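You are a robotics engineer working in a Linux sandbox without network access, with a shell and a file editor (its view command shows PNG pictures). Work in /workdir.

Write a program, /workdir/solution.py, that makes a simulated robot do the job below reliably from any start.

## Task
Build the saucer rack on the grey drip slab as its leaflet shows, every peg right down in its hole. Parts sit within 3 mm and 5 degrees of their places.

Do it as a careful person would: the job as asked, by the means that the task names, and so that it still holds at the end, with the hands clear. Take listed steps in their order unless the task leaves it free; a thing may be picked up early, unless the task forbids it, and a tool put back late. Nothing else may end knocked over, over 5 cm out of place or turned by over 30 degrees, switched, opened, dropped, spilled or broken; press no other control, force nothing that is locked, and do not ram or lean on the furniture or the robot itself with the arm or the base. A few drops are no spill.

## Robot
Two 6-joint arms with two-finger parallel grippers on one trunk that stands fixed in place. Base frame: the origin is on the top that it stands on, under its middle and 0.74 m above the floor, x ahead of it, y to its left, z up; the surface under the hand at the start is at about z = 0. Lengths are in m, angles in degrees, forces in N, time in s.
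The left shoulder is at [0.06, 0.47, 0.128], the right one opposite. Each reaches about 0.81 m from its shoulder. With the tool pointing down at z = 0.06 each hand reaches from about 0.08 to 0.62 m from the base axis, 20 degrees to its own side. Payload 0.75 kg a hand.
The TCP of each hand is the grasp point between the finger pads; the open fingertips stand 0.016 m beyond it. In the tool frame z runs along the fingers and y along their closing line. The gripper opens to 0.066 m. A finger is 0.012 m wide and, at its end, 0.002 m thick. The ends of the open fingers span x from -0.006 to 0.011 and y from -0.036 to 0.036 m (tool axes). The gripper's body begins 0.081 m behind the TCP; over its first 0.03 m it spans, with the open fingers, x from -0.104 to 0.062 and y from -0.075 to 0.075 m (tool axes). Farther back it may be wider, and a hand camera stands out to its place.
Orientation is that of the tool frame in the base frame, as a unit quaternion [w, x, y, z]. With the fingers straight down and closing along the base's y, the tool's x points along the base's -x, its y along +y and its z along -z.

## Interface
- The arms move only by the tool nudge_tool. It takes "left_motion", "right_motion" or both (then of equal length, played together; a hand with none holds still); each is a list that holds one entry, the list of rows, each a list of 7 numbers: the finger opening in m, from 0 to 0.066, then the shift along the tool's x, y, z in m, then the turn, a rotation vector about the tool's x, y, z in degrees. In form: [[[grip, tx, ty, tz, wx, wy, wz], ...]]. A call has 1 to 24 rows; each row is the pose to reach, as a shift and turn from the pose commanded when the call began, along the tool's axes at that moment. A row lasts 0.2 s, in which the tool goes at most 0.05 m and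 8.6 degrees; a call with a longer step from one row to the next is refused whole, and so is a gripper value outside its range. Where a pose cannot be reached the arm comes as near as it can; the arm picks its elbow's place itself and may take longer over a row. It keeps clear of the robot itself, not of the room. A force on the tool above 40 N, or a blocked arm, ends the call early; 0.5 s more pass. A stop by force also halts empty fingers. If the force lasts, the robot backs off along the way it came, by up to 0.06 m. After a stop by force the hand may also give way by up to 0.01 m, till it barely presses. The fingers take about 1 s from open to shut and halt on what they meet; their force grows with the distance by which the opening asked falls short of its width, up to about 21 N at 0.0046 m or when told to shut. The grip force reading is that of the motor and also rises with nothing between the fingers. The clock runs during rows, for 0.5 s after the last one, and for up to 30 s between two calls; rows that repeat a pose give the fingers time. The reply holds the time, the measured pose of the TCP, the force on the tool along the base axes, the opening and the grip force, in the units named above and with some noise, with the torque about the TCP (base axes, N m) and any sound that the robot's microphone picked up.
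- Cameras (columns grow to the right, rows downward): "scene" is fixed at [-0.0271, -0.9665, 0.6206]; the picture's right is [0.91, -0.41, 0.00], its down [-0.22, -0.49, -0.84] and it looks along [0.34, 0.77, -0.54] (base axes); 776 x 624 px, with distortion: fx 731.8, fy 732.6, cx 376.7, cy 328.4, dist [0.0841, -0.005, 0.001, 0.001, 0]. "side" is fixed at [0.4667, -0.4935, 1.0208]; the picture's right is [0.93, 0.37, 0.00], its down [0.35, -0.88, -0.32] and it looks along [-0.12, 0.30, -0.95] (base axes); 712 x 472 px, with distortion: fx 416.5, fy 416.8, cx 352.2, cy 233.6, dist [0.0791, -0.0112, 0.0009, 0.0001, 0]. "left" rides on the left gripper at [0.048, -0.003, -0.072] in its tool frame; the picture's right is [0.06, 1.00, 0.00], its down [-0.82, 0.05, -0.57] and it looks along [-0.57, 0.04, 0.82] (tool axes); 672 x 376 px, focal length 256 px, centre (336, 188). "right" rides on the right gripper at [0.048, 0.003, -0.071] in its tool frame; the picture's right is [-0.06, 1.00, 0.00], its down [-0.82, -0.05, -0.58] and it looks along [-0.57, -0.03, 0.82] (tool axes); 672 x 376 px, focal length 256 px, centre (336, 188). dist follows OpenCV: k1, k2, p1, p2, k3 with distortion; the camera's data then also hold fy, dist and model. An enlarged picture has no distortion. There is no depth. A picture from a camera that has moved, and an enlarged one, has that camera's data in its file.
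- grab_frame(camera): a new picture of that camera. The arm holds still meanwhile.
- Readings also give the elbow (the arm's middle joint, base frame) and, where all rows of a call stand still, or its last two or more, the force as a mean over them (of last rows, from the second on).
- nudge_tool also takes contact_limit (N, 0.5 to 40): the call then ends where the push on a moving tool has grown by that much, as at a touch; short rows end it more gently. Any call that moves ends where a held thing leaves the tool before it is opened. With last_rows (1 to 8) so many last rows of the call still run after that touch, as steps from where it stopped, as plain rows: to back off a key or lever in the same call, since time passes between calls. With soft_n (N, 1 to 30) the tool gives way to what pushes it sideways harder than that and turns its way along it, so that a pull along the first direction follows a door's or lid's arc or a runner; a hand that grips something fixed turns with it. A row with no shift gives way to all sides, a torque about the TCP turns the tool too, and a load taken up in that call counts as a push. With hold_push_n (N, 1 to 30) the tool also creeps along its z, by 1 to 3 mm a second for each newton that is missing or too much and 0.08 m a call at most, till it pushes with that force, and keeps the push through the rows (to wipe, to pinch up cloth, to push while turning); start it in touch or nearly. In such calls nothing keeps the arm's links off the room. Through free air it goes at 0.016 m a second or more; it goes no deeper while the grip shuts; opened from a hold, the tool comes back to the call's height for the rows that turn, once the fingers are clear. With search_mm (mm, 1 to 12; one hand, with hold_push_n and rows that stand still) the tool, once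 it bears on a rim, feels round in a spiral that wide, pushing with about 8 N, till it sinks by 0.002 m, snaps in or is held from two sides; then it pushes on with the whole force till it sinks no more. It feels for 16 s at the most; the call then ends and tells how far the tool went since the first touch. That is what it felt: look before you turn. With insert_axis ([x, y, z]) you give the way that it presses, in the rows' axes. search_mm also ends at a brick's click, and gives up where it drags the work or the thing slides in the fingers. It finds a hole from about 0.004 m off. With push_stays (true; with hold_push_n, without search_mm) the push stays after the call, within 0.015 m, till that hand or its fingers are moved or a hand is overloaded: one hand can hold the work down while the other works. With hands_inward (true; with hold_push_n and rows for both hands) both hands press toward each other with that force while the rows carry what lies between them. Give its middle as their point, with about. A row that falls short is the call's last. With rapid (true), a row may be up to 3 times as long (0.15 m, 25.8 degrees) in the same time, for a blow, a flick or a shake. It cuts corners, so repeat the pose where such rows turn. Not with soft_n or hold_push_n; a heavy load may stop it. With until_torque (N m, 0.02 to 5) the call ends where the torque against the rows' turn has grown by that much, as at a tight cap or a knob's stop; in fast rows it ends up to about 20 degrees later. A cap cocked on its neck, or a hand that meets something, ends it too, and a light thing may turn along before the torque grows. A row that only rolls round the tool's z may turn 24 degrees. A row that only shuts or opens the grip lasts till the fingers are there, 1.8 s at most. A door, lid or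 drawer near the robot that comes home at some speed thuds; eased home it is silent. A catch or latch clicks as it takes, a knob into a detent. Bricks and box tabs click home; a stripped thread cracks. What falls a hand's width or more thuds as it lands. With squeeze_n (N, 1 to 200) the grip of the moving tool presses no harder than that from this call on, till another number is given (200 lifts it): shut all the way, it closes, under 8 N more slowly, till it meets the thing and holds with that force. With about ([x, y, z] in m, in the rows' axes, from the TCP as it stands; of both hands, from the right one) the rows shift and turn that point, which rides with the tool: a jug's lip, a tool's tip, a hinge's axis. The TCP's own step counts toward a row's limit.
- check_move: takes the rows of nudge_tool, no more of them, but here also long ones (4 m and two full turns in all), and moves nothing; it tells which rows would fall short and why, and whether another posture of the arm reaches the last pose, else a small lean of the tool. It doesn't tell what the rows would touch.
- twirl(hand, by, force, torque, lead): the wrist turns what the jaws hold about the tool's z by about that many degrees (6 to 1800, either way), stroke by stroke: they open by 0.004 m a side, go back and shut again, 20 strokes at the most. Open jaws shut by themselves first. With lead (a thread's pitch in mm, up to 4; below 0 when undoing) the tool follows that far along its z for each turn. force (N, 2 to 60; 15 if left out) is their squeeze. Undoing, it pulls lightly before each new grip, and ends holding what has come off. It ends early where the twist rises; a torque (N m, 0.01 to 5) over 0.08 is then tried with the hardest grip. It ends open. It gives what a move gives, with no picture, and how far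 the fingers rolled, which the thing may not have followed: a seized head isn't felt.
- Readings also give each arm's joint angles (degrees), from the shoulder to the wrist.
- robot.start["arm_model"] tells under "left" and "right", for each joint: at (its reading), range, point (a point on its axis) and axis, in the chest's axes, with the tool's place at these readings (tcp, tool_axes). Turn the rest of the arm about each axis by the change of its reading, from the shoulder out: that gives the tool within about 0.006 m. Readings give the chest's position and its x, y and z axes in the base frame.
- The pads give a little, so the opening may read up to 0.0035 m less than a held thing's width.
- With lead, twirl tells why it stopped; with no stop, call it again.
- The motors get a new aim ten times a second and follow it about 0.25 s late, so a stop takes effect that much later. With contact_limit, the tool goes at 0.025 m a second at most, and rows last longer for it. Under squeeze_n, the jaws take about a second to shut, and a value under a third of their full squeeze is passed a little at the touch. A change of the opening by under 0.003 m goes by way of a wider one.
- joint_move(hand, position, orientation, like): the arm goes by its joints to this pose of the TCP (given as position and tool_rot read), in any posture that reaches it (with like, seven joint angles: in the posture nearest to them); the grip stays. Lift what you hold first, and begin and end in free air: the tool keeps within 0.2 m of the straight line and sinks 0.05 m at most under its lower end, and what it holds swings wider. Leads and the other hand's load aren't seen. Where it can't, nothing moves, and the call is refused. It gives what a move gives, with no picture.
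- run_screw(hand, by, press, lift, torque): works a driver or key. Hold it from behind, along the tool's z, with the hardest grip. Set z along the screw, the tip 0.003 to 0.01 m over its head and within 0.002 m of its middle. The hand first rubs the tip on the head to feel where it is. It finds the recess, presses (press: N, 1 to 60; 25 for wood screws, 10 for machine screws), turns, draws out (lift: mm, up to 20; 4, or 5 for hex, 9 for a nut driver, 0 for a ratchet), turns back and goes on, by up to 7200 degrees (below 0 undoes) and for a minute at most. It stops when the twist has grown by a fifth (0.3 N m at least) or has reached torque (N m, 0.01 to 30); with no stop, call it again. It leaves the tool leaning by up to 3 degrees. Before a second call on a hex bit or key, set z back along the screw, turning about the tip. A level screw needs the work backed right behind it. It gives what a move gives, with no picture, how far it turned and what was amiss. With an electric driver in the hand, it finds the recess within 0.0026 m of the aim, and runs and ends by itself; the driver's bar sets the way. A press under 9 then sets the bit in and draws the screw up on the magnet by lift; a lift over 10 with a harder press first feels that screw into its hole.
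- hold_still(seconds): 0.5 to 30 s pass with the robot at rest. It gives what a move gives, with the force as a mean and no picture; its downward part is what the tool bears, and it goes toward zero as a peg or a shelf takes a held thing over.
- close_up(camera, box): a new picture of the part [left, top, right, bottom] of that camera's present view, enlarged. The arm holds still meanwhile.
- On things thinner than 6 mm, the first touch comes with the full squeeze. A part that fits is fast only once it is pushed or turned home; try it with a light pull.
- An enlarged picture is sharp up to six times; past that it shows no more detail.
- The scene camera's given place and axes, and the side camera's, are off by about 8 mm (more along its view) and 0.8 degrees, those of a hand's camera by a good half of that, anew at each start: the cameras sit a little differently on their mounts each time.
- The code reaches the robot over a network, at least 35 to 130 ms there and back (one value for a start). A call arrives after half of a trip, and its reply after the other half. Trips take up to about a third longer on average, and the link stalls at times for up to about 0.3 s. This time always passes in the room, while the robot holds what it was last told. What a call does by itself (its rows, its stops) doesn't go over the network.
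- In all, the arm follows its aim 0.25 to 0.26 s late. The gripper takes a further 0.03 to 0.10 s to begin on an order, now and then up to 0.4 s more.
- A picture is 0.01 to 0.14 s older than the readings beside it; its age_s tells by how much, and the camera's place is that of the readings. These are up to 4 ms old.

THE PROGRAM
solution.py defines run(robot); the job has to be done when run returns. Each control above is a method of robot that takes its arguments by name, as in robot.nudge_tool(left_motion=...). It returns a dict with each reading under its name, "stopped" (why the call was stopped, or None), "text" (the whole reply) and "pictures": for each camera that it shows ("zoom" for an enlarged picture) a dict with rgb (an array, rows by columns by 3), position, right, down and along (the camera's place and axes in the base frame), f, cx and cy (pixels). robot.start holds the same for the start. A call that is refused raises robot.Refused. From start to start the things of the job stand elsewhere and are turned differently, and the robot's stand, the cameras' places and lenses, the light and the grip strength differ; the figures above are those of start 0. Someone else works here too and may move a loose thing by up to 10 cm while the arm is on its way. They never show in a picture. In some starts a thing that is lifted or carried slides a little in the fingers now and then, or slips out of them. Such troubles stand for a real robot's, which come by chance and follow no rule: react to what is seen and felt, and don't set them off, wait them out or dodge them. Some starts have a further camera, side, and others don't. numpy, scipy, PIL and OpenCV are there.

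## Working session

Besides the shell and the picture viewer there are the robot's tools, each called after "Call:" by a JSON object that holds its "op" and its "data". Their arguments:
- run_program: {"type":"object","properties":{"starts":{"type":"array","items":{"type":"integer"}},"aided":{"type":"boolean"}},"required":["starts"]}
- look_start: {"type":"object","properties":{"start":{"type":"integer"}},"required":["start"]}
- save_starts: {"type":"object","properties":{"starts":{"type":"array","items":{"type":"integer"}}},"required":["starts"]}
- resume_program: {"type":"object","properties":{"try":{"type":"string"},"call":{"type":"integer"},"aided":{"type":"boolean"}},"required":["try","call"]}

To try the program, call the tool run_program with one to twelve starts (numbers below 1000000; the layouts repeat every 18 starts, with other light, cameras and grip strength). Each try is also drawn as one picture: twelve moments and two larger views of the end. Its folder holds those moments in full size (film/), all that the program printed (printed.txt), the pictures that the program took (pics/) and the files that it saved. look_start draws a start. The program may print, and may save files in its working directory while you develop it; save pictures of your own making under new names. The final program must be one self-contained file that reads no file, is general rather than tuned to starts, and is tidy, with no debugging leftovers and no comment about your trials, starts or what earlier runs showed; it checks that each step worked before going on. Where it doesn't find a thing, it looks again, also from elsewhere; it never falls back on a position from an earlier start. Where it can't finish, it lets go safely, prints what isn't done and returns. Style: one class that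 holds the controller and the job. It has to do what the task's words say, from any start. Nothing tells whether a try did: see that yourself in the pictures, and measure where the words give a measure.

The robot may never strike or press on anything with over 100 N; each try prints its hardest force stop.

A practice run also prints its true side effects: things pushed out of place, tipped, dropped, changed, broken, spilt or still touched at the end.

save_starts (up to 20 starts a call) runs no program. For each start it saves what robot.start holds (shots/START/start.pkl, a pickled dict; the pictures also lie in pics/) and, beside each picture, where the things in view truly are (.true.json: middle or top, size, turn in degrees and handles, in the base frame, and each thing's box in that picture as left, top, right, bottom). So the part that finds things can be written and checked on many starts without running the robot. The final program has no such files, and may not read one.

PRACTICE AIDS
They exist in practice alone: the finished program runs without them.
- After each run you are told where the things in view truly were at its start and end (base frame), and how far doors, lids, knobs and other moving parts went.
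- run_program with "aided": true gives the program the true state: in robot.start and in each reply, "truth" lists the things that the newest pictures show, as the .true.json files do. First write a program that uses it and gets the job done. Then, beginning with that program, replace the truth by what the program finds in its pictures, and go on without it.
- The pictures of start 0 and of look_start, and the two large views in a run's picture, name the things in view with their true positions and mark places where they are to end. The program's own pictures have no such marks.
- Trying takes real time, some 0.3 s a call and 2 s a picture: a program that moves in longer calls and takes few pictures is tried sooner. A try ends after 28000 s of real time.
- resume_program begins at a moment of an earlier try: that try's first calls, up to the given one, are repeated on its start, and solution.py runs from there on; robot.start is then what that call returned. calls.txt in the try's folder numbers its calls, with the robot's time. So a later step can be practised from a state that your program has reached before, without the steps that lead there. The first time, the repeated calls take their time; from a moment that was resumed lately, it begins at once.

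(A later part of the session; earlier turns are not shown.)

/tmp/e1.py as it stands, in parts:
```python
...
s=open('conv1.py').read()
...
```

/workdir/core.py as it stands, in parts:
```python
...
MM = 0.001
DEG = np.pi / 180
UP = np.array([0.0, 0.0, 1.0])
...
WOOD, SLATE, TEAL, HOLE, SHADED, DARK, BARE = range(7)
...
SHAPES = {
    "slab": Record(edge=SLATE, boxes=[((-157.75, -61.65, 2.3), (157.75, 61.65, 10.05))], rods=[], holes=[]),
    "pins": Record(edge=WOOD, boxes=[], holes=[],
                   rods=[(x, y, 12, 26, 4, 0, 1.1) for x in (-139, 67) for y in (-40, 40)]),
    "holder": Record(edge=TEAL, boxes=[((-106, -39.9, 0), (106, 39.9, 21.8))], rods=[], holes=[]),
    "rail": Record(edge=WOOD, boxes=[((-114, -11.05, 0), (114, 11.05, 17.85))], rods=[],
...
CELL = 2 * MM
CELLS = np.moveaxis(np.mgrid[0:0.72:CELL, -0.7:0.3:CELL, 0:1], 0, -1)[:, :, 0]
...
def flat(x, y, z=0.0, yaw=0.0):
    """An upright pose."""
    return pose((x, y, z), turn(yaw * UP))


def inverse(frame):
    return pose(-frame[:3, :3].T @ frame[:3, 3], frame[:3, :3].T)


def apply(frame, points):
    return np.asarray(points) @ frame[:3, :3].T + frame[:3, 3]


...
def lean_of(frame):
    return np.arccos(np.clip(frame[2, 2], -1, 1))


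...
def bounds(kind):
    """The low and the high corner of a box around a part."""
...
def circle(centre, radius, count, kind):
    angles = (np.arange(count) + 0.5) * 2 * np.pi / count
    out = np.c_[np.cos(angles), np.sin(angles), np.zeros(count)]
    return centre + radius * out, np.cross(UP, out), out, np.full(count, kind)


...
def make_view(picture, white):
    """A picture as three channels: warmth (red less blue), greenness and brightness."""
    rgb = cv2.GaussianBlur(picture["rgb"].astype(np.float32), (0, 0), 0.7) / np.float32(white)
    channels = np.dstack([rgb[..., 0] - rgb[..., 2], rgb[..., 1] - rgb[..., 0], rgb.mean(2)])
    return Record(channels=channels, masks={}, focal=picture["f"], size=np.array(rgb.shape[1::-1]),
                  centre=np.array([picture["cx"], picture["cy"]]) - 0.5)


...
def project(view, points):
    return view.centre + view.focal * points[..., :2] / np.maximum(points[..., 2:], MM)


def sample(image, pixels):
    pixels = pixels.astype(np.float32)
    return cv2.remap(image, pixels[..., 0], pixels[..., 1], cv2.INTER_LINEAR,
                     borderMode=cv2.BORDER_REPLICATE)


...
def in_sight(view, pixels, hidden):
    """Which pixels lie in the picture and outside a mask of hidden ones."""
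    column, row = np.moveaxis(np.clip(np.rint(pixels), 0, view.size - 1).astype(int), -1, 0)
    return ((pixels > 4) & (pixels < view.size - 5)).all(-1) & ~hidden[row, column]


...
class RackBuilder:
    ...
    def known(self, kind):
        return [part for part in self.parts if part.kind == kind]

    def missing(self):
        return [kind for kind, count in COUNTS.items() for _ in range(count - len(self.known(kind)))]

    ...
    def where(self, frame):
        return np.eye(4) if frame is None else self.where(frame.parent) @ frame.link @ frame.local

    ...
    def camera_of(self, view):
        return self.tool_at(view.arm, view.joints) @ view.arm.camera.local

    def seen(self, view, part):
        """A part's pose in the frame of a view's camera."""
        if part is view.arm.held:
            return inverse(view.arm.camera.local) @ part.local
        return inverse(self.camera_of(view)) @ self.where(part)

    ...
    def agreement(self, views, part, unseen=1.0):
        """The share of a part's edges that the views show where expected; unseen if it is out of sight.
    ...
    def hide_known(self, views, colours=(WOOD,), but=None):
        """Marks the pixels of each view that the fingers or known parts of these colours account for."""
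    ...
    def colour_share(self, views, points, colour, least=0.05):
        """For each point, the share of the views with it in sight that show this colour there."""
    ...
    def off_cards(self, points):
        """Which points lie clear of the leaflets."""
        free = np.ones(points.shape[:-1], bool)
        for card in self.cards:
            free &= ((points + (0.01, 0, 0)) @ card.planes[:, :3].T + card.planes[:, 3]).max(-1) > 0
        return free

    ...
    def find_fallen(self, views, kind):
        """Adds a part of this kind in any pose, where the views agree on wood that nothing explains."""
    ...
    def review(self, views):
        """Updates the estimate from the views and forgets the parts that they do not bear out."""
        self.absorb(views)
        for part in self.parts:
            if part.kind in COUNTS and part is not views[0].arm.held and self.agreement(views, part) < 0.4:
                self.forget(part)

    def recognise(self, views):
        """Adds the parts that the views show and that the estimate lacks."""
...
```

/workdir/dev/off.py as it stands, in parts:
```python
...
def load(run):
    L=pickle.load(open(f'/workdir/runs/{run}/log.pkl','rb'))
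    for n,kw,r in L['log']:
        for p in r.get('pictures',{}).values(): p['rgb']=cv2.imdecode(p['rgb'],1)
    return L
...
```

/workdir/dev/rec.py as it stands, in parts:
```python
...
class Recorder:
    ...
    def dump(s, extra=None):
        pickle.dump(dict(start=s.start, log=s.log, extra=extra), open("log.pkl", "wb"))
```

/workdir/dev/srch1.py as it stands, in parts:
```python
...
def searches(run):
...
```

View /tmp/m.png

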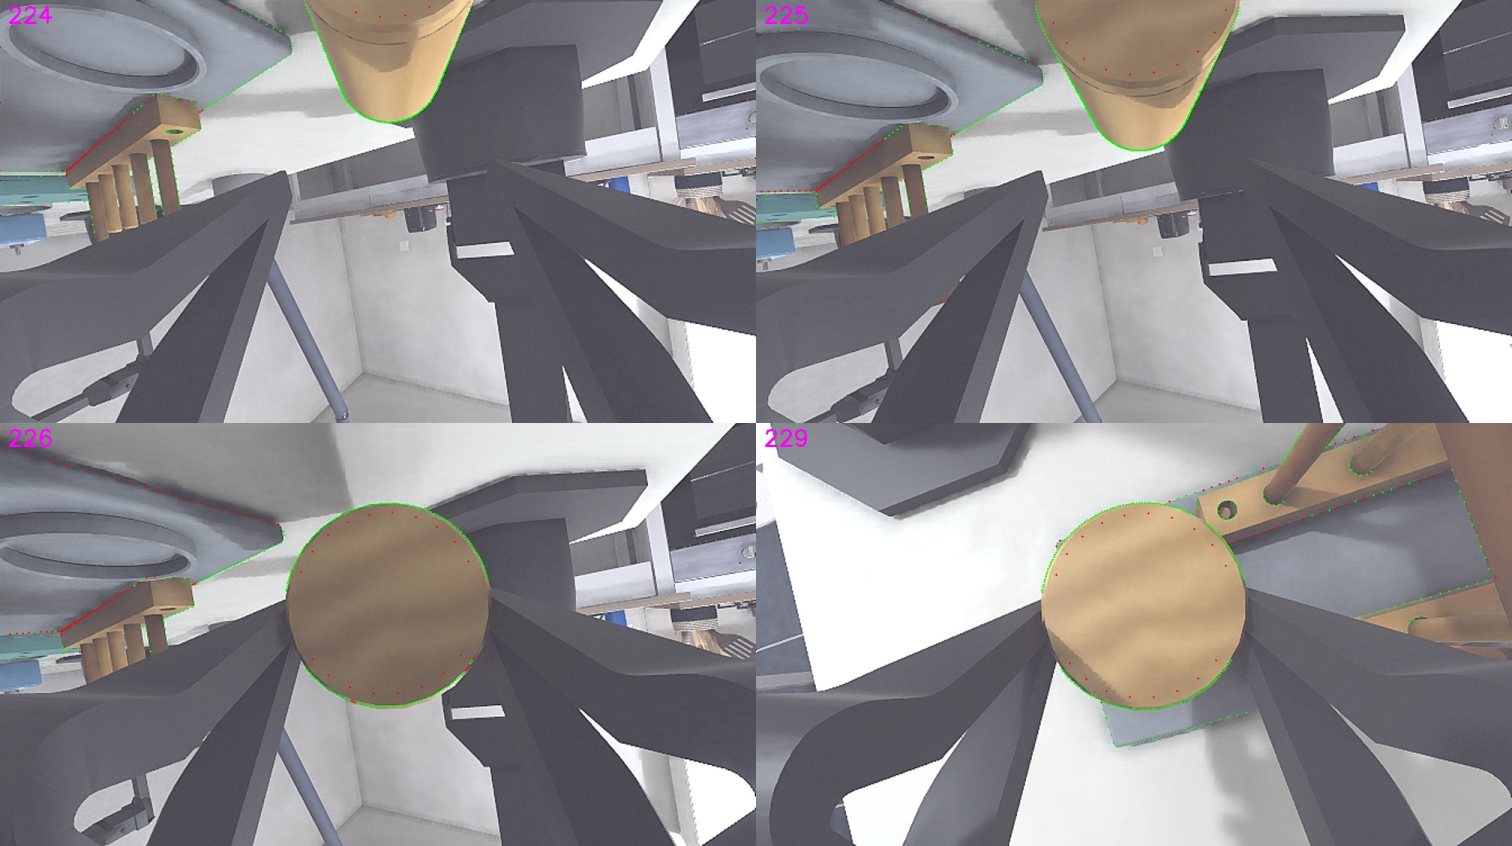

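```bash
cd /workdir
sed -n '394,402p;624,634p' runs/014_start108/trace.txt | cut -c1-200;  sed -n '229,235p;339,352p' runs/014_start125/trace.txt | cut -c1-200; cat /tmp/ra.txt /tmp/rb.txt
```

```text
 328.1 c139  PICK right rail#26 [365.2 -174.6 14.4] pitch 10 [-45.0 -9.1 8.9] yaw -180 cost 9.8 real 688
 360.3 c140      grip 0.034100000000000005 gap 34.2 0.0
 367.1 c142      travel right [345.5 -221.2 83.5] err [-1.1 1.5 1.4] gap 34.2
 367.1 c143      look56  
 369.4 c144      go z68 err [-2.8 2.3 0.4] [-0.1 0.3 0.2] F [0.7 0.0 1.5] gap 34.2
 369.4 c145      look57  slab#5 0.45/58 d[0.1 -0.4 0.2]; rail#26 0.14/132 d[0.1 -0.3 -0.3]
 369.4 c145    FORGET rail#26 [365.3 -174.6 14.2]
 369.4 c145    !! pick the rail is not where it should be
 369.4 c145  PRINT Setback: the rail is not where it should be.
 491.9 c196  PICK right rail#29 [364.3 -175.1 10.6] pitch 0 [0.0 -9.0 8.9] yaw -180 cost 6.2 real 931
 523.7 c197      grip 0.034100000000000005 gap 34.0 0.0
 531.8 c199      travel right [373.3 -172.0 75.6] err [-0.3 -0.3 0.4] gap 34.0
 531.8 c200      look80  slab#5 0.33/61 d[0.1 -0.5 0.1]
 534.0 c201      go z61 err [0.4 -0.4 0.1] [0.2 -0.2 -0.1] F [0.9 -0.2 1.1] gap 34.0
 534.0 c202      look81  slab#5 0.25/57 d[-0.0 0.1 0.0]
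 536.4 c203      go z31 err [0.3 -0.8 0.6] [0.2 -0.1 -0.1] F [1.3 -0.3 1.9] gap 34.0
 538.1 c204      grip 0.0 gap 17.2 27.9
 540.3 c205      go z66 err [-1.2 -0.7 -3.0] [-0.4 0.5 0.0] F [0.1 -1.0 -3.6] gap 17.2
 540.3 c206      look82  HELD 1.00/116 d[-0.0 -0.6 0.0 -0.1 -0.1 0.0] sd[0.7 0.4 0.2 0.9 0.2 0.2]; slab#5 0.45/47 d[0.0 0.1 -0.0]
 540.3 c206       slip gain 0.0 [-0.0 0.0 -1.0 0.0 0.0 0.0] 
 172.9 c89   PICK right rail#24 [357.6 -248.3 11.0] pitch 0 [45.0 -9.0 8.9] yaw 0 cost 9.4 real 363
 203.2 c90       grip 0.034100000000000005 gap 34.6 0.1
 209.8 c92       travel right [336.8 -200.8 77.9] err [-3.1 3.3 -0.6] gap 34.6
 209.8 c93       look34  rail#24 0.05/64 d[0.3 0.3 -0.1]
 209.8 c93     FORGET rail#24 [357.6 -248.3 11.0]
 209.8 c93     !! pick the rail is not where it should be
 209.8 c93   PRINT Setback: the rail is not where it should be.
 260.5 c120  PICK right rail#26 [357.5 -248.2 10.9] pitch 0 [20.0 -9.0 8.9] yaw 0 cost 9.1 real 516
 291.9 c121      grip 0.034100000000000005 gap 34.6 0.0
 298.5 c123      travel right [337.2 -225.8 77.8] err [-2.9 2.0 -4.1] gap 34.6
 298.5 c124      look46  
 300.6 c125      go z62 err [-0.7 1.1 -0.2] [-0.0 0.3 0.4] F [-1.1 0.7 2.4] gap 34.6
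 300.6 c126      look47  
 302.9 c127      go z32 err [-1.5 -0.6 0.7] [-0.2 0.2 -0.1] F [-0.6 -0.6 1.1] gap 34.6
 304.5 c128      go z32 err [1.0 0.8 0.7] [0.5 -0.2 0.1] F [-1.5 -0.6 0.6] gap 34.6
 306.1 c129      go z32 err [1.2 -0.2 0.4] [0.2 -0.0 -0.2] F [-2.4 -2.3 0.6] gap 34.6
 307.7 c130      go z32 err [0.3 -1.9 -0.9] [-0.2 0.1 -0.3] F [1.6 1.8 -0.5] gap 34.6
 309.3 c131      grip 0.0 gap 18.9 27.7
 311.5 c132      go z67 err [-0.4 0.6 0.1] [0.1 0.4 -0.4] F [-0.5 0.1 -3.2] gap 17.0
 311.5 c133      look48  HELD 1.00/102 d[-1.0 1.8 0.4 0.7 0.3 1.0] sd[0.6 0.4 0.2 0.9 0.2 0.2]
 311.5 c133       slip gain 0.0 [0.0 -0.0 0.0 0.0 0.0 0.0] 
```

```bash
cd /workdir; cat > dev/mont2.py <<'EOF'
import sys,cv2,numpy as np
ims=[]
for a in sys.argv[1:]:
    run,i=a.split(':'); im=cv2.imread(f'/workdir/runs/{run}/look{int(i):03d}.jpg'); cv2.putText(im,a,(10,30),0,1,(255,0,255),2); ims.append(im)
if len(ims)%2: ims.append(ims[0]*0)
m=np.vstack([np.hstack(ims[k:k+2]) for k in range(0,len(ims),2)])
cv2.imwrite('/tmp/m.png',cv2.resize(m,None,fx=0.75,fy=0.75,interpolation=cv2.INTER_AREA))
EOF
python3 dev/mont2.py 014_start108:56 014_start108:57 014_start125:34 014_start125:47
```

```text
(no output)
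```

View /tmp/m.png

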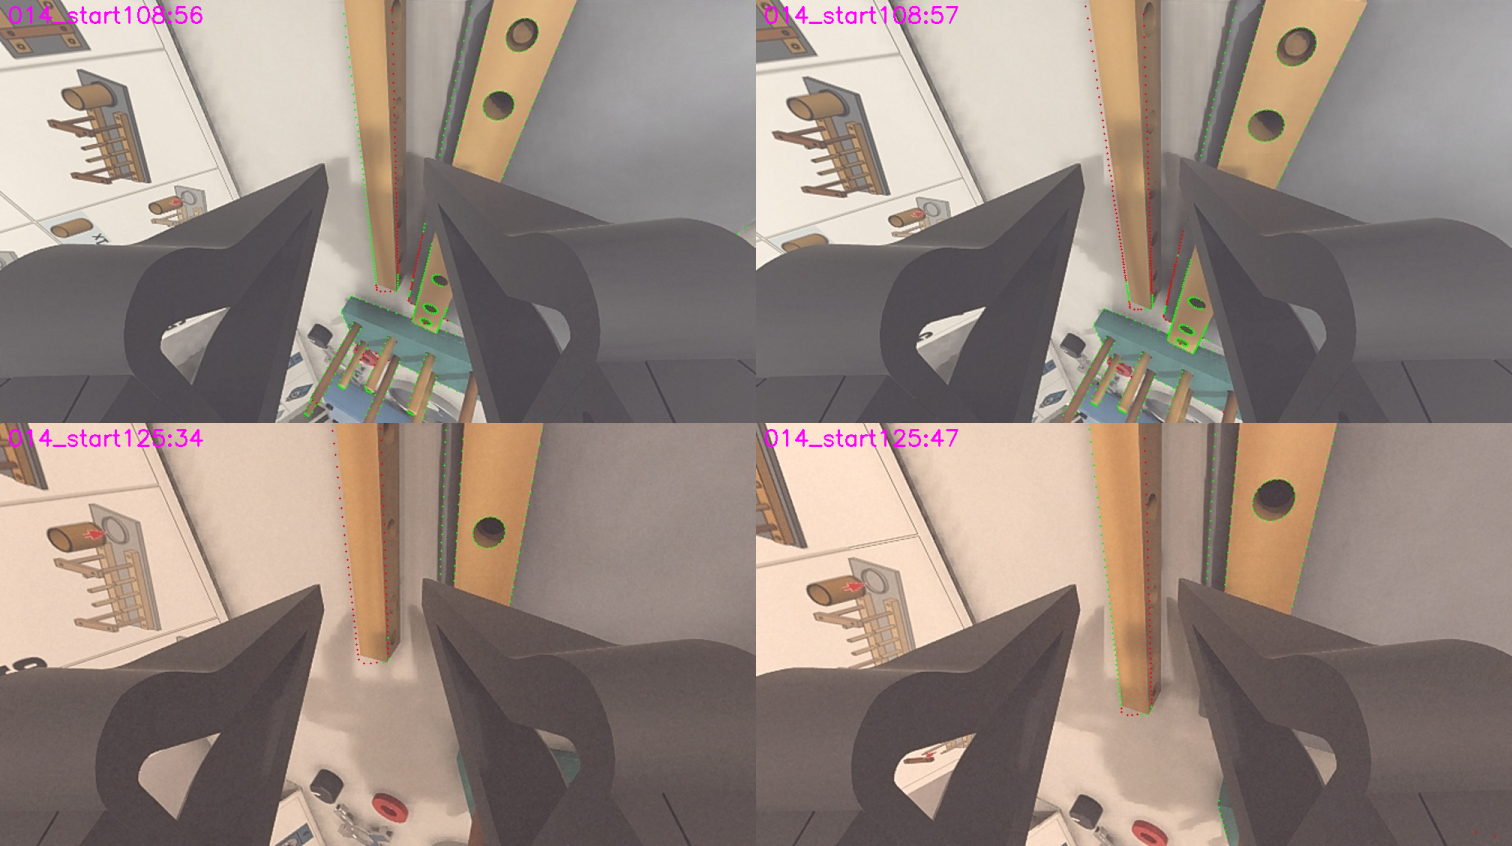

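```bash
for i in $(seq 55); do [ $(cat /tmp/ra.txt /tmp/rb.txt | wc -l) -ge 8 ] && break; sleep 10; done; cat /tmp/ra.txt /tmp/rb.txt
```

```text
014_start108 780 1074 47
014_start113 706 762 41
014_start116 524 609 35
014_start122 617 962 38
014_start125 704 760 46
014_start119 629 974 40
014_start110 281 1357 20
014_start123 703 703 47
```

```bash
cd /workdir/dev; cat > mkcases.py <<'EOF'
"""stores the recorded searches of runs as cases in /workdir/cases"""
from srch1 import *
import os
os.makedirs('/workdir/cases',exist_ok=True)
for run in sys.argv[1:]:
    n=int(run.split('start')[1])%18; y0=-0.25 if n in (2,5,16) else -0.3 if n==17 else -0.2; seen=[]
    for j,(k,b,views,T) in enumerate(searches(run)):
        key=(tuple(b.missing()),sorted((t['name'],tuple(np.round(t['centre'],2))) for t in T if t['name'] in('peg rail','handle bar','teaspoon holder')))
        if len(views)<11 or key in seen: continue
        seen.append(key); views=views[:22]
        for v in views: v.channels=None
        b.robot=None; pickle.dump((b,views,T,y0),open(f'/workdir/cases/{run[:3]}_{run[9:]}_{j}.pkl','wb')); print(run,j,b.missing(),len(views))
EOF
export OMP_NUM_THREADS=1; python3 mkcases.py 011_start63 012_start67 012_start70 012_start71 012_start79 012_start83 013_start90 013_start104 014_start108 014_start110 014_start113 014_start116 014_start119 014_start122 014_start123 014_start125
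```

```text
011_start63 0 ['rail'] 11
011_start63 1 ['bar'] 11
012_start67 0 ['short peg'] 11
012_start67 1 ['holder', 'tall peg', 'tall peg', 'tall peg', 'tall peg', 'short peg'] 22
012_start67 3 [] 11
012_start70 0 ['rail'] 11
012_start70 1 [] 11
012_start71 0 ['rail'] 11
012_start71 1 ['short peg'] 11
012_start71 2 ['tall peg'] 11
012_start71 3 [] 11
012_start79 0 ['rail'] 11
012_start79 1 ['short peg'] 11
012_start79 2 [] 11
012_start83 0 ['rail'] 11
012_start83 1 ['short peg'] 11
012_start83 2 [] 11
013_start90 0 [] 11
013_start104 0 ['rail'] 22
014_start108 0 ['rail'] 22
014_start108 3 ['rail'] 11
014_start108 4 ['bar'] 11
014_start108 5 ['cup'] 11
014_start108 6 ['cup'] 22
014_start110 0 ['rail'] 11
014_start110 1 ['rail'] 11
014_start113 0 ['rail'] 11
014_start113 1 ['bar'] 11
014_start113 2 ['cup'] 11
014_start113 3 ['cup'] 22
014_start116 0 ['rail'] 11
014_start116 1 ['rail'] 11
014_start116 2 ['bar'] 22
014_start119 0 ['rail'] 11
014_start119 1 ['rail'] 11
014_start119 2 ['bar'] 11
014_start119 3 ['cup'] 22
014_start122 0 ['rail'] 11
014_start122 1 ['bar'] 11
014_start122 2 ['cup'] 22
014_start123 0 ['rail'] 11
014_start123 1 ['rail'] 11
014_start123 2 ['bar'] 11
014_start123 3 ['cup'] 22
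014_start125 0 ['rail'] 11
014_start125 2 ['rail'] 11
014_start125 3 ['bar'] 11
014_start125 4 ['cup'] 11
014_start125 5 ['cup'] 22
```

```bash
cd /workdir/dev; cat > bench.py <<'EOF'
"""runs recognise on stored cases"""
from off import *
import os
def case(name):
    b,views,T,y0=pickle.load(open(f'/workdir/cases/{name}.pkl','rb'))
    for v in views:
        v.channels=make_view(dict(rgb=v.rgb,f=v.focal,cx=0,cy=0),v.arm.white).channels
    for a in (b.left,b.right): vars(a).setdefault('width',0)
    return b,views,T,y0
def gauge(b,y0): return flat(0.281,y0,0,-90*DEG)@inverse(b.where(b.slab))
def tell(b,views,T,old,y0):
    G=gauge(b,y0); out=''
    for p in b.parts:
        if any(p is o for o in old): continue
        est=G@b.where(p); c=apply(est,np.mean(bounds(p.kind),0)); t=min(T,key=lambda t:np.linalg.norm(t['centre']-c))
        out+=f"\n      {p.kind} in {getattr(p.parent,'kind',None)} {(c*1e3).round()} lean {lean_of(est)/DEG:.0f} agree {b.agreement(views,p):.2f} | err {((c-t['centre'])*1e3).round(1)} tilt {t['tilt']}"+(f" axis {est[:3,2]}" if p.kind=='cup' else '')
    return out[6:]
if __name__=='__main__':
    for name in sorted(f[:-4] for f in os.listdir('/workdir/cases') if any(a in f for a in sys.argv[1:])):
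        b,views,T,y0=case(name); old=list(b.parts); t0=time.time()
        for n in sorted({11,len(views)}):
            b.recognise(views[:n])
            if not b.missing(): break
        print(name,n,b.missing() or '',f'{time.time()-t0:.0f}s',tell(b,views[:n],T,old,y0),flush=True)
EOF
cat > crops.py <<'EOF'
from bench import *
rows=[]
for name in sys.argv[1:]:
    b,views,T,y0=case(name); t=[t for t in T if t['name']=='teaspoon holder'][-1]; print(name,t)
    c=apply(inverse(gauge(b,y0)),t['centre']); row=[]
    for v in views:
        l=apply(inverse(b.camera_of(v)),c); q=project(v,l)
        if l[2]>0.05 and in_sight(v,q,v.covered):
            im=cv2.getRectSubPix(v.rgb,(90,90),tuple(map(float,q)))[...,::-1]; row.append(cv2.resize(np.clip(im*(220/v.arm.white.mean()),0,255).astype(np.uint8),None,fx=2,fy=2,interpolation=cv2.INTER_CUBIC))
    rows.append(np.hstack((row+[np.zeros((180,180,3),np.uint8)]*8)[:8]))
cv2.imwrite('/tmp/m.png',np.vstack(rows))
EOF
export OMP_NUM_THREADS=1; python3 crops.py 014_108_6 014_113_2 014_119_3 014_123_3 014_125_4
```

```text
014_108_6 {'name': 'teaspoon holder', 'centre': [0.174, -0.343, 0.027], 'size': [0.054, 0.054, 0.08], 'yaw': 47.0, 'tilt': 90, 'foot_top_z': [-0.002, 0.056]}
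014_113_2 {'name': 'teaspoon holder', 'centre': [0.227, -0.467, 0.027], 'size': [0.054, 0.054, 0.08], 'yaw': 59.0, 'tilt': 90, 'foot_top_z': [-0.01, 0.064]}
014_119_3 {'name': 'teaspoon holder', 'centre': [0.502, -0.428, 0.027], 'size': [0.054, 0.054, 0.08], 'yaw': 160.0, 'tilt': 90, 'foot_top_z': [-0.011, 0.065]}
014_123_3 {'name': 'teaspoon holder', 'centre': [0.265, -0.432, 0.027], 'size': [0.054, 0.054, 0.08], 'yaw': 177.0, 'tilt': 90, 'foot_top_z': [-0.011, 0.065]}
014_125_4 {'name': 'teaspoon holder', 'centre': [0.468, -0.596, 0.027], 'size': [0.054, 0.054, 0.08], 'yaw': 99.0, 'tilt': 90, 'foot_top_z': [-0.008, 0.062]}
```

View /tmp/m.png

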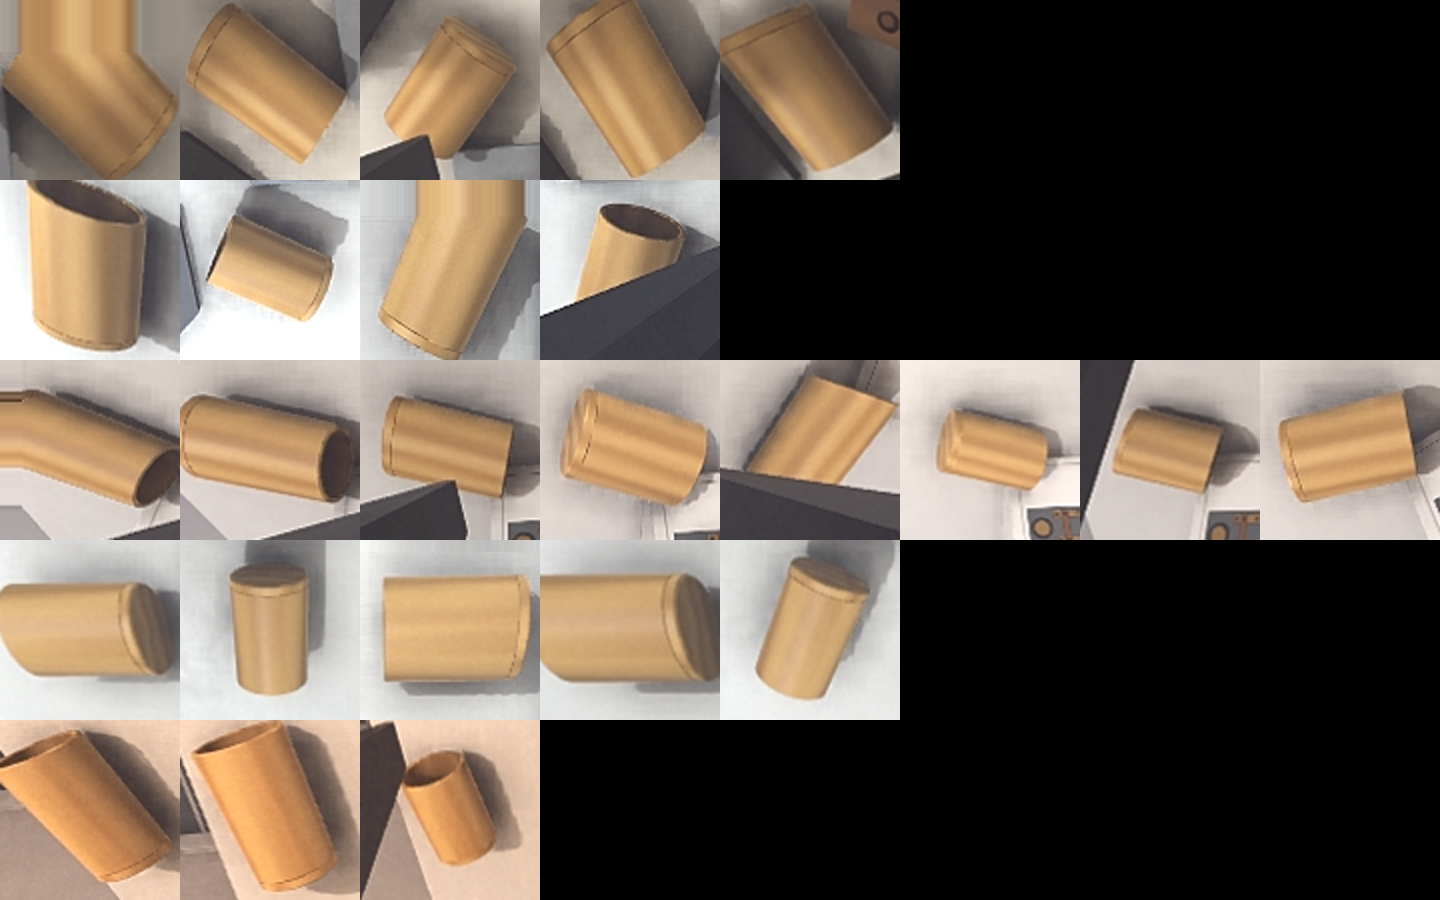

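```bash
cd /workdir/dev; cat > cup1.py <<'EOF'
from bench import *
import core
core.SHAPES['cup'].holes=[]
for name in sys.argv[1:]:
    b,views,T,y0=case(name); t=[t for t in T if t['name']=='teaspoon holder'][-1]; old=list(b.parts)
    views=views[:11]; b.review(views); b.hide_known(views); b.find_fallen(views,'cup')
    print(name,tell(b,views,T,old,y0))
    for p in b.known('cup'):
        P=b.where(p); zs=np.r_[2:11:1.0,70:79:1.0]; prof=[]; ends=[[],[]]
        for v in views:
            seen=b.seen(v,p); eye=inverse(seen)[:3,3]; pts,_,out,_=circle(np.zeros(3),0.027,48,0)
            face=(out@(eye/np.linalg.norm(eye)))>0.5
            px=project(v,apply(seen,pts[face][:,None]+zs[:,None]*MM*UP)); ok=in_sight(v,px,v.covered).all(1)&(seen[2,3]>0.05)
            if ok.any():
                L=sample(v.channels[...,2],px[ok]); prof+=list(L/L.mean(1,keepdims=True))
                for k,z in enumerate((0,0.08)):
                    e=eye-z*UP
                    if e[2]*(2*k-1)>0.15*np.linalg.norm(e):
                        q=project(v,apply(seen,circle(z*UP,0.013,12,0)[0]))[None]
                        if in_sight(v,q,v.covered).all(): ends[k].append(sample(v.channels[...,2],q).mean()/L.mean())
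        if prof: prof=np.median(prof,0); print('   foot',prof[:9],' top',prof[9:][::-1])
        print('   ends',np.array(ends[0]),np.array(ends[1]))
EOF
export OMP_NUM_THREADS=1; python3 cup1.py 014_108_6 014_113_2 014_119_3 014_123_3 > /tmp/a.txt & python3 cup1.py 014_125_4 014_108_5 014_113_3 014_125_5; wait; cat /tmp/a.txt
```

```text
014_125_4  cup in None [ 468. -596.   26.] lean 89 agree 1.00 | err [-0.1 -0.3 -0.7] tilt 90 axis [-0.99 -0.15  0.01]
   foot [1.03 1.   0.98 0.95 0.94 0.94 0.96 0.97 0.97]  top [1.05 1.04 1.04 1.03 1.03 1.03 1.03 1.03 1.03]
   ends [] [0.59]
014_108_5  cup in None [ 150. -280.   41.] lean 180 agree 1.00 | err [ 0.8 -0.6  1.1] tilt 0 axis [ 0. -0. -1.]
   ends [] []
014_113_3  cup in None [ 278. -467.   40.] lean 0 agree 0.96 | err [-0.5 -0.5  0. ] tilt 180 axis [0. 0. 1.]
   foot [0.9  0.87 0.84 0.83 0.83 0.84 0.86 0.87 0.89]  top [1.23 1.16 1.11 1.1  1.11 1.12 1.13 1.13 1.13]
   ends [] [1.99]
014_125_5  cup in None [ 282. -418.   51.] lean 179 agree 0.99 | err [-0.3 -0.7 -1.2] tilt 180 axis [-0.01 -0.02 -1.  ]
   foot [0.86 0.86 0.84 0.84 0.84 0.85 0.85 0.85 0.85]  top [1.18 1.17 1.17 1.17 1.17 1.16 1.16 1.16 1.16]
   ends [1.62] []
014_108_6 
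014_113_2  cup in None [ 226. -467.   28.] lean 94 agree 0.93 | err [-0.5  0.1  0.5] tilt 90 axis [ 0.84 -0.54 -0.07]
   foot [0.99 0.99 0.99 1.   1.   0.99 1.   1.   1.  ]  top [1.1  1.02 1.01 1.   0.98 0.95 0.96 0.99 1.01]
   ends [0.49] []
014_119_3 
014_123_3 
```

```bash
cd /workdir/dev; cat > cup2.py <<'EOF'
from bench import *
import core
core.SHAPES['cup'].holes=[]
for name in sys.argv[1:]:
    b,views,T,y0=case(name); t=[t for t in T if t['name']=='teaspoon holder'][-1]; G=gauge(b,y0)
    views=views[:11]; b.hide_known(views); print(name,t['centre'],t['yaw'],[ (c.points.min(0),c.points.max(0)) for c in b.cards])
    voxels = np.array([CELLS[::2, ::2] + height * UP for height in np.arange(4, 132, 2 * CELL / MM) * MM])
    for least,cards in ((2,1),(2,0),(1.3,0)):
        stray = [(b.colour_share(views, layer, WOOD, least=least) > 0.75) & (b.off_cards(layer)|(not cards)) for layer in voxels]
        labels = ndimage.label(ndimage.binary_dilation(stray, iterations=2))[0] * np.array(stray)
        sizes = np.bincount(labels.ravel())[1:]
        for l in np.argsort(-sizes)[:2]:
            P=apply(G,voxels[labels==l+1]); s=np.linalg.svd(P-P.mean(0),full_matrices=False)
            print('  ',least,cards,sizes[l],(P.mean(0)*1e3).round(),(P.min(0)*1e3).round(),(P.max(0)*1e3).round(),s[2][0],(s[1]/np.sqrt(len(P))*1e3).round())
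EOF
export OMP_NUM_THREADS=1; python3 cup2.py 014_108_6 014_119_3 > /tmp/a.txt & python3 cup2.py 014_123_3 014_113_2; wait; cat /tmp/a.txt
```

```text
014_123_3 [0.265, -0.432, 0.027] 177.0 [(array([ 0.51, -0.37,  0.  ]), array([0.89, 0.04, 0.29])), (array([0.51, 0.25, 0.  ]), array([0.85, 0.4 , 0.22]))]
   2 1 4825 [ 265. -429.   43.] [ 241. -473.    4.] [ 293. -389.  124.] [ 0.11 -0.3  -0.95] [28. 21. 13.]
   2 1 54 [ 548. -205.   76.] [ 532. -240.   64.] [ 560. -176.  104.] [ 0.04 -0.99 -0.12] [23.  8.  4.]
   2 0 4825 [ 265. -429.   43.] [ 241. -473.    4.] [ 293. -389.  124.] [ 0.11 -0.3  -0.95] [28. 21. 13.]
   2 0 312 [ 562. -209.   61.] [ 532. -240.   24.] [ 592. -171.  104.] [-0.    0.99  0.14] [23. 15.  5.]
   1.3 0 4825 [ 265. -429.   43.] [ 241. -473.    4.] [ 293. -389.  124.] [ 0.11 -0.3  -0.95] [28. 21. 13.]
   1.3 0 312 [ 562. -209.   61.] [ 532. -240.   24.] [ 592. -171.  104.] [-0.    0.99  0.14] [23. 15.  5.]
014_113_2 [0.227, -0.467, 0.027] 59.0 [(array([ 0.53, -0.51,  0.  ]), array([ 0.92, -0.06,  0.29])), (array([0.54, 0.19, 0.  ]), array([0.91, 0.44, 0.26]))]
   2 1 4554 [ 226. -465.   39.] [ 181. -513.    4.] [ 273. -405.  128.] [ 0.4  -0.55 -0.73] [29. 21. 13.]
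   2 1 189 [ 552. -345.   81.] [ 525. -373.   60.] [ 569. -305.  116.] [ 0.18  0.98 -0.01] [17. 14.  5.]
   2 0 4554 [ 226. -465.   39.] [ 181. -513.    4.] [ 273. -405.  128.] [ 0.4  -0.55 -0.73] [29. 21. 13.]
   2 0 682 [ 575. -342.   58.] [ 525. -373.    4.] [ 641. -305.  116.] [-0.71 -0.16  0.68] [29. 18.  6.]
   1.3 0 4554 [ 226. -465.   39.] [ 181. -513.    4.] [ 273. -405.  128.] [ 0.4  -0.55 -0.73] [29. 21. 13.]
   1.3 0 707 [ 575. -341.   59.] [ 525. -373.    4.] [ 641. -305.  128.] [-0.71 -0.13  0.7 ] [30. 18.  7.]
014_108_6 [0.174, -0.343, 0.027] 47.0 [(array([ 0.53, -0.33,  0.  ]), array([0.91, 0.1 , 0.26])), (array([0.52, 0.25, 0.  ]), array([0.88, 0.38, 0.25]))]
   2 1 5398 [ 175. -340.   46.] [ 129. -394.    4.] [ 217. -297.  128.] [0.1  0.19 0.98] [31. 21. 13.]
   2 1 321 [ 553. -174.   81.] [ 504. -205.   56.] [ 581. -137.  128.] [ 0.63 -0.36 -0.69] [20. 19.  6.]
   2 0 5398 [ 175. -340.   46.] [ 129. -394.    4.] [ 217. -297.  128.] [0.1  0.19 0.98] [31. 21. 13.]
   2 0 1036 [ 579. -170.   57.] [ 504. -209.    4.] [ 649. -133.  128.] [-0.73 -0.13  0.67] [32. 19.  7.]
   1.3 0 5398 [ 175. -340.   46.] [ 129. -394.    4.] [ 217. -297.  128.] [0.1  0.19 0.98] [31. 21. 13.]
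   1.3 0 1039 [ 579. -170.   57.] [ 504. -209.    4.] [ 649. -133.  128.] [-0.73 -0.14  0.67] [32. 19.  7.]
014_119_3 [0.502, -0.428, 0.027] 160.0 [(array([ 0.54, -0.42,  0.  ]), array([0.92, 0.04, 0.29])), (array([0.53, 0.24, 0.  ]), array([0.89, 0.46, 0.25]))]
   2 1 5687 [ 493. -426.   43.] [ 443. -474.    4.] [ 555. -382.  128.] [ 0.56 -0.22 -0.8 ] [32. 21. 13.]
   2 1 241 [ 547. -345.   81.] [ 499. -386.   56.] [ 564. -314.  128.] [ 0.47  0.66 -0.59] [23. 19.  9.]
   2 0 5879 [ 495. -425.   42.] [ 443. -474.    4.] [ 555. -382.  128.] [ 0.6  -0.15 -0.78] [32. 21. 13.]
   2 0 783 [ 572. -253.   56.] [ 520. -286.    4.] [ 636. -210.  124.] [-0.69 -0.01  0.73] [29. 21.  7.]
   1.3 0 5879 [ 495. -425.   42.] [ 443. -474.    4.] [ 555. -382.  128.] [ 0.6  -0.15 -0.78] [32. 21. 13.]
   1.3 0 787 [ 572. -253.   56.] [ 520. -286.    4.] [ 636. -210.  124.] [-0.69 -0.01  0.73] [29. 21.  7.]
```

```bash
cd /workdir/dev; cat det2.py
```

```text
"""recognise() on a recorded survey"""
from off import *
run=sys.argv[1]; n=int(run.split('start')[1]); L=load(run)
b=RackBuilder(Record(start=L['start'],Refused=KeyError)); a=b.right; views=[]; pics=[]; t=time.time()
for name,kw,r in L['log']:
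    if name=='nudge_tool': b.take_reading(a,r)
    elif name=='grab_frame' and kw['camera']=='right':
        b.robot.grab_frame=lambda **k:r
        if a.camera is None: b.calibrate_camera(a); continue
        views.append(b.take_view(a)); pics.append(r['pictures']['right']['rgb'])
        if len(views)==11: break
b.recognise(views); print('time',time.time()-t,'missing',b.missing(),'cards',len(b.cards))
tr=truth(n)
for p in b.parts:
    W=b.where(p); t=min(tr,key=lambda t:np.linalg.norm(W[:2,3]-t['centre'][:2])); print(p.kind,W[:3,3]*1e3,round(heading(W)/DEG,1),round(b.agreement(views,p),2),'|',t['name'],(W[:2,3]-t['centre'][:2])*1e3,t['yaw'])
ims=[overlay(b,v,p,1) for v,p in zip(views,pics)]
ims.append(cv2.cvtColor(cv2.resize(np.uint8(b.bare[::-1,::-1]*255),(672,376)),cv2.COLOR_GRAY2BGR))
cv2.imwrite('/tmp/m.png',np.vstack([np.hstack(ims[3*k:3*k+3]) for k in range(4)]))
```

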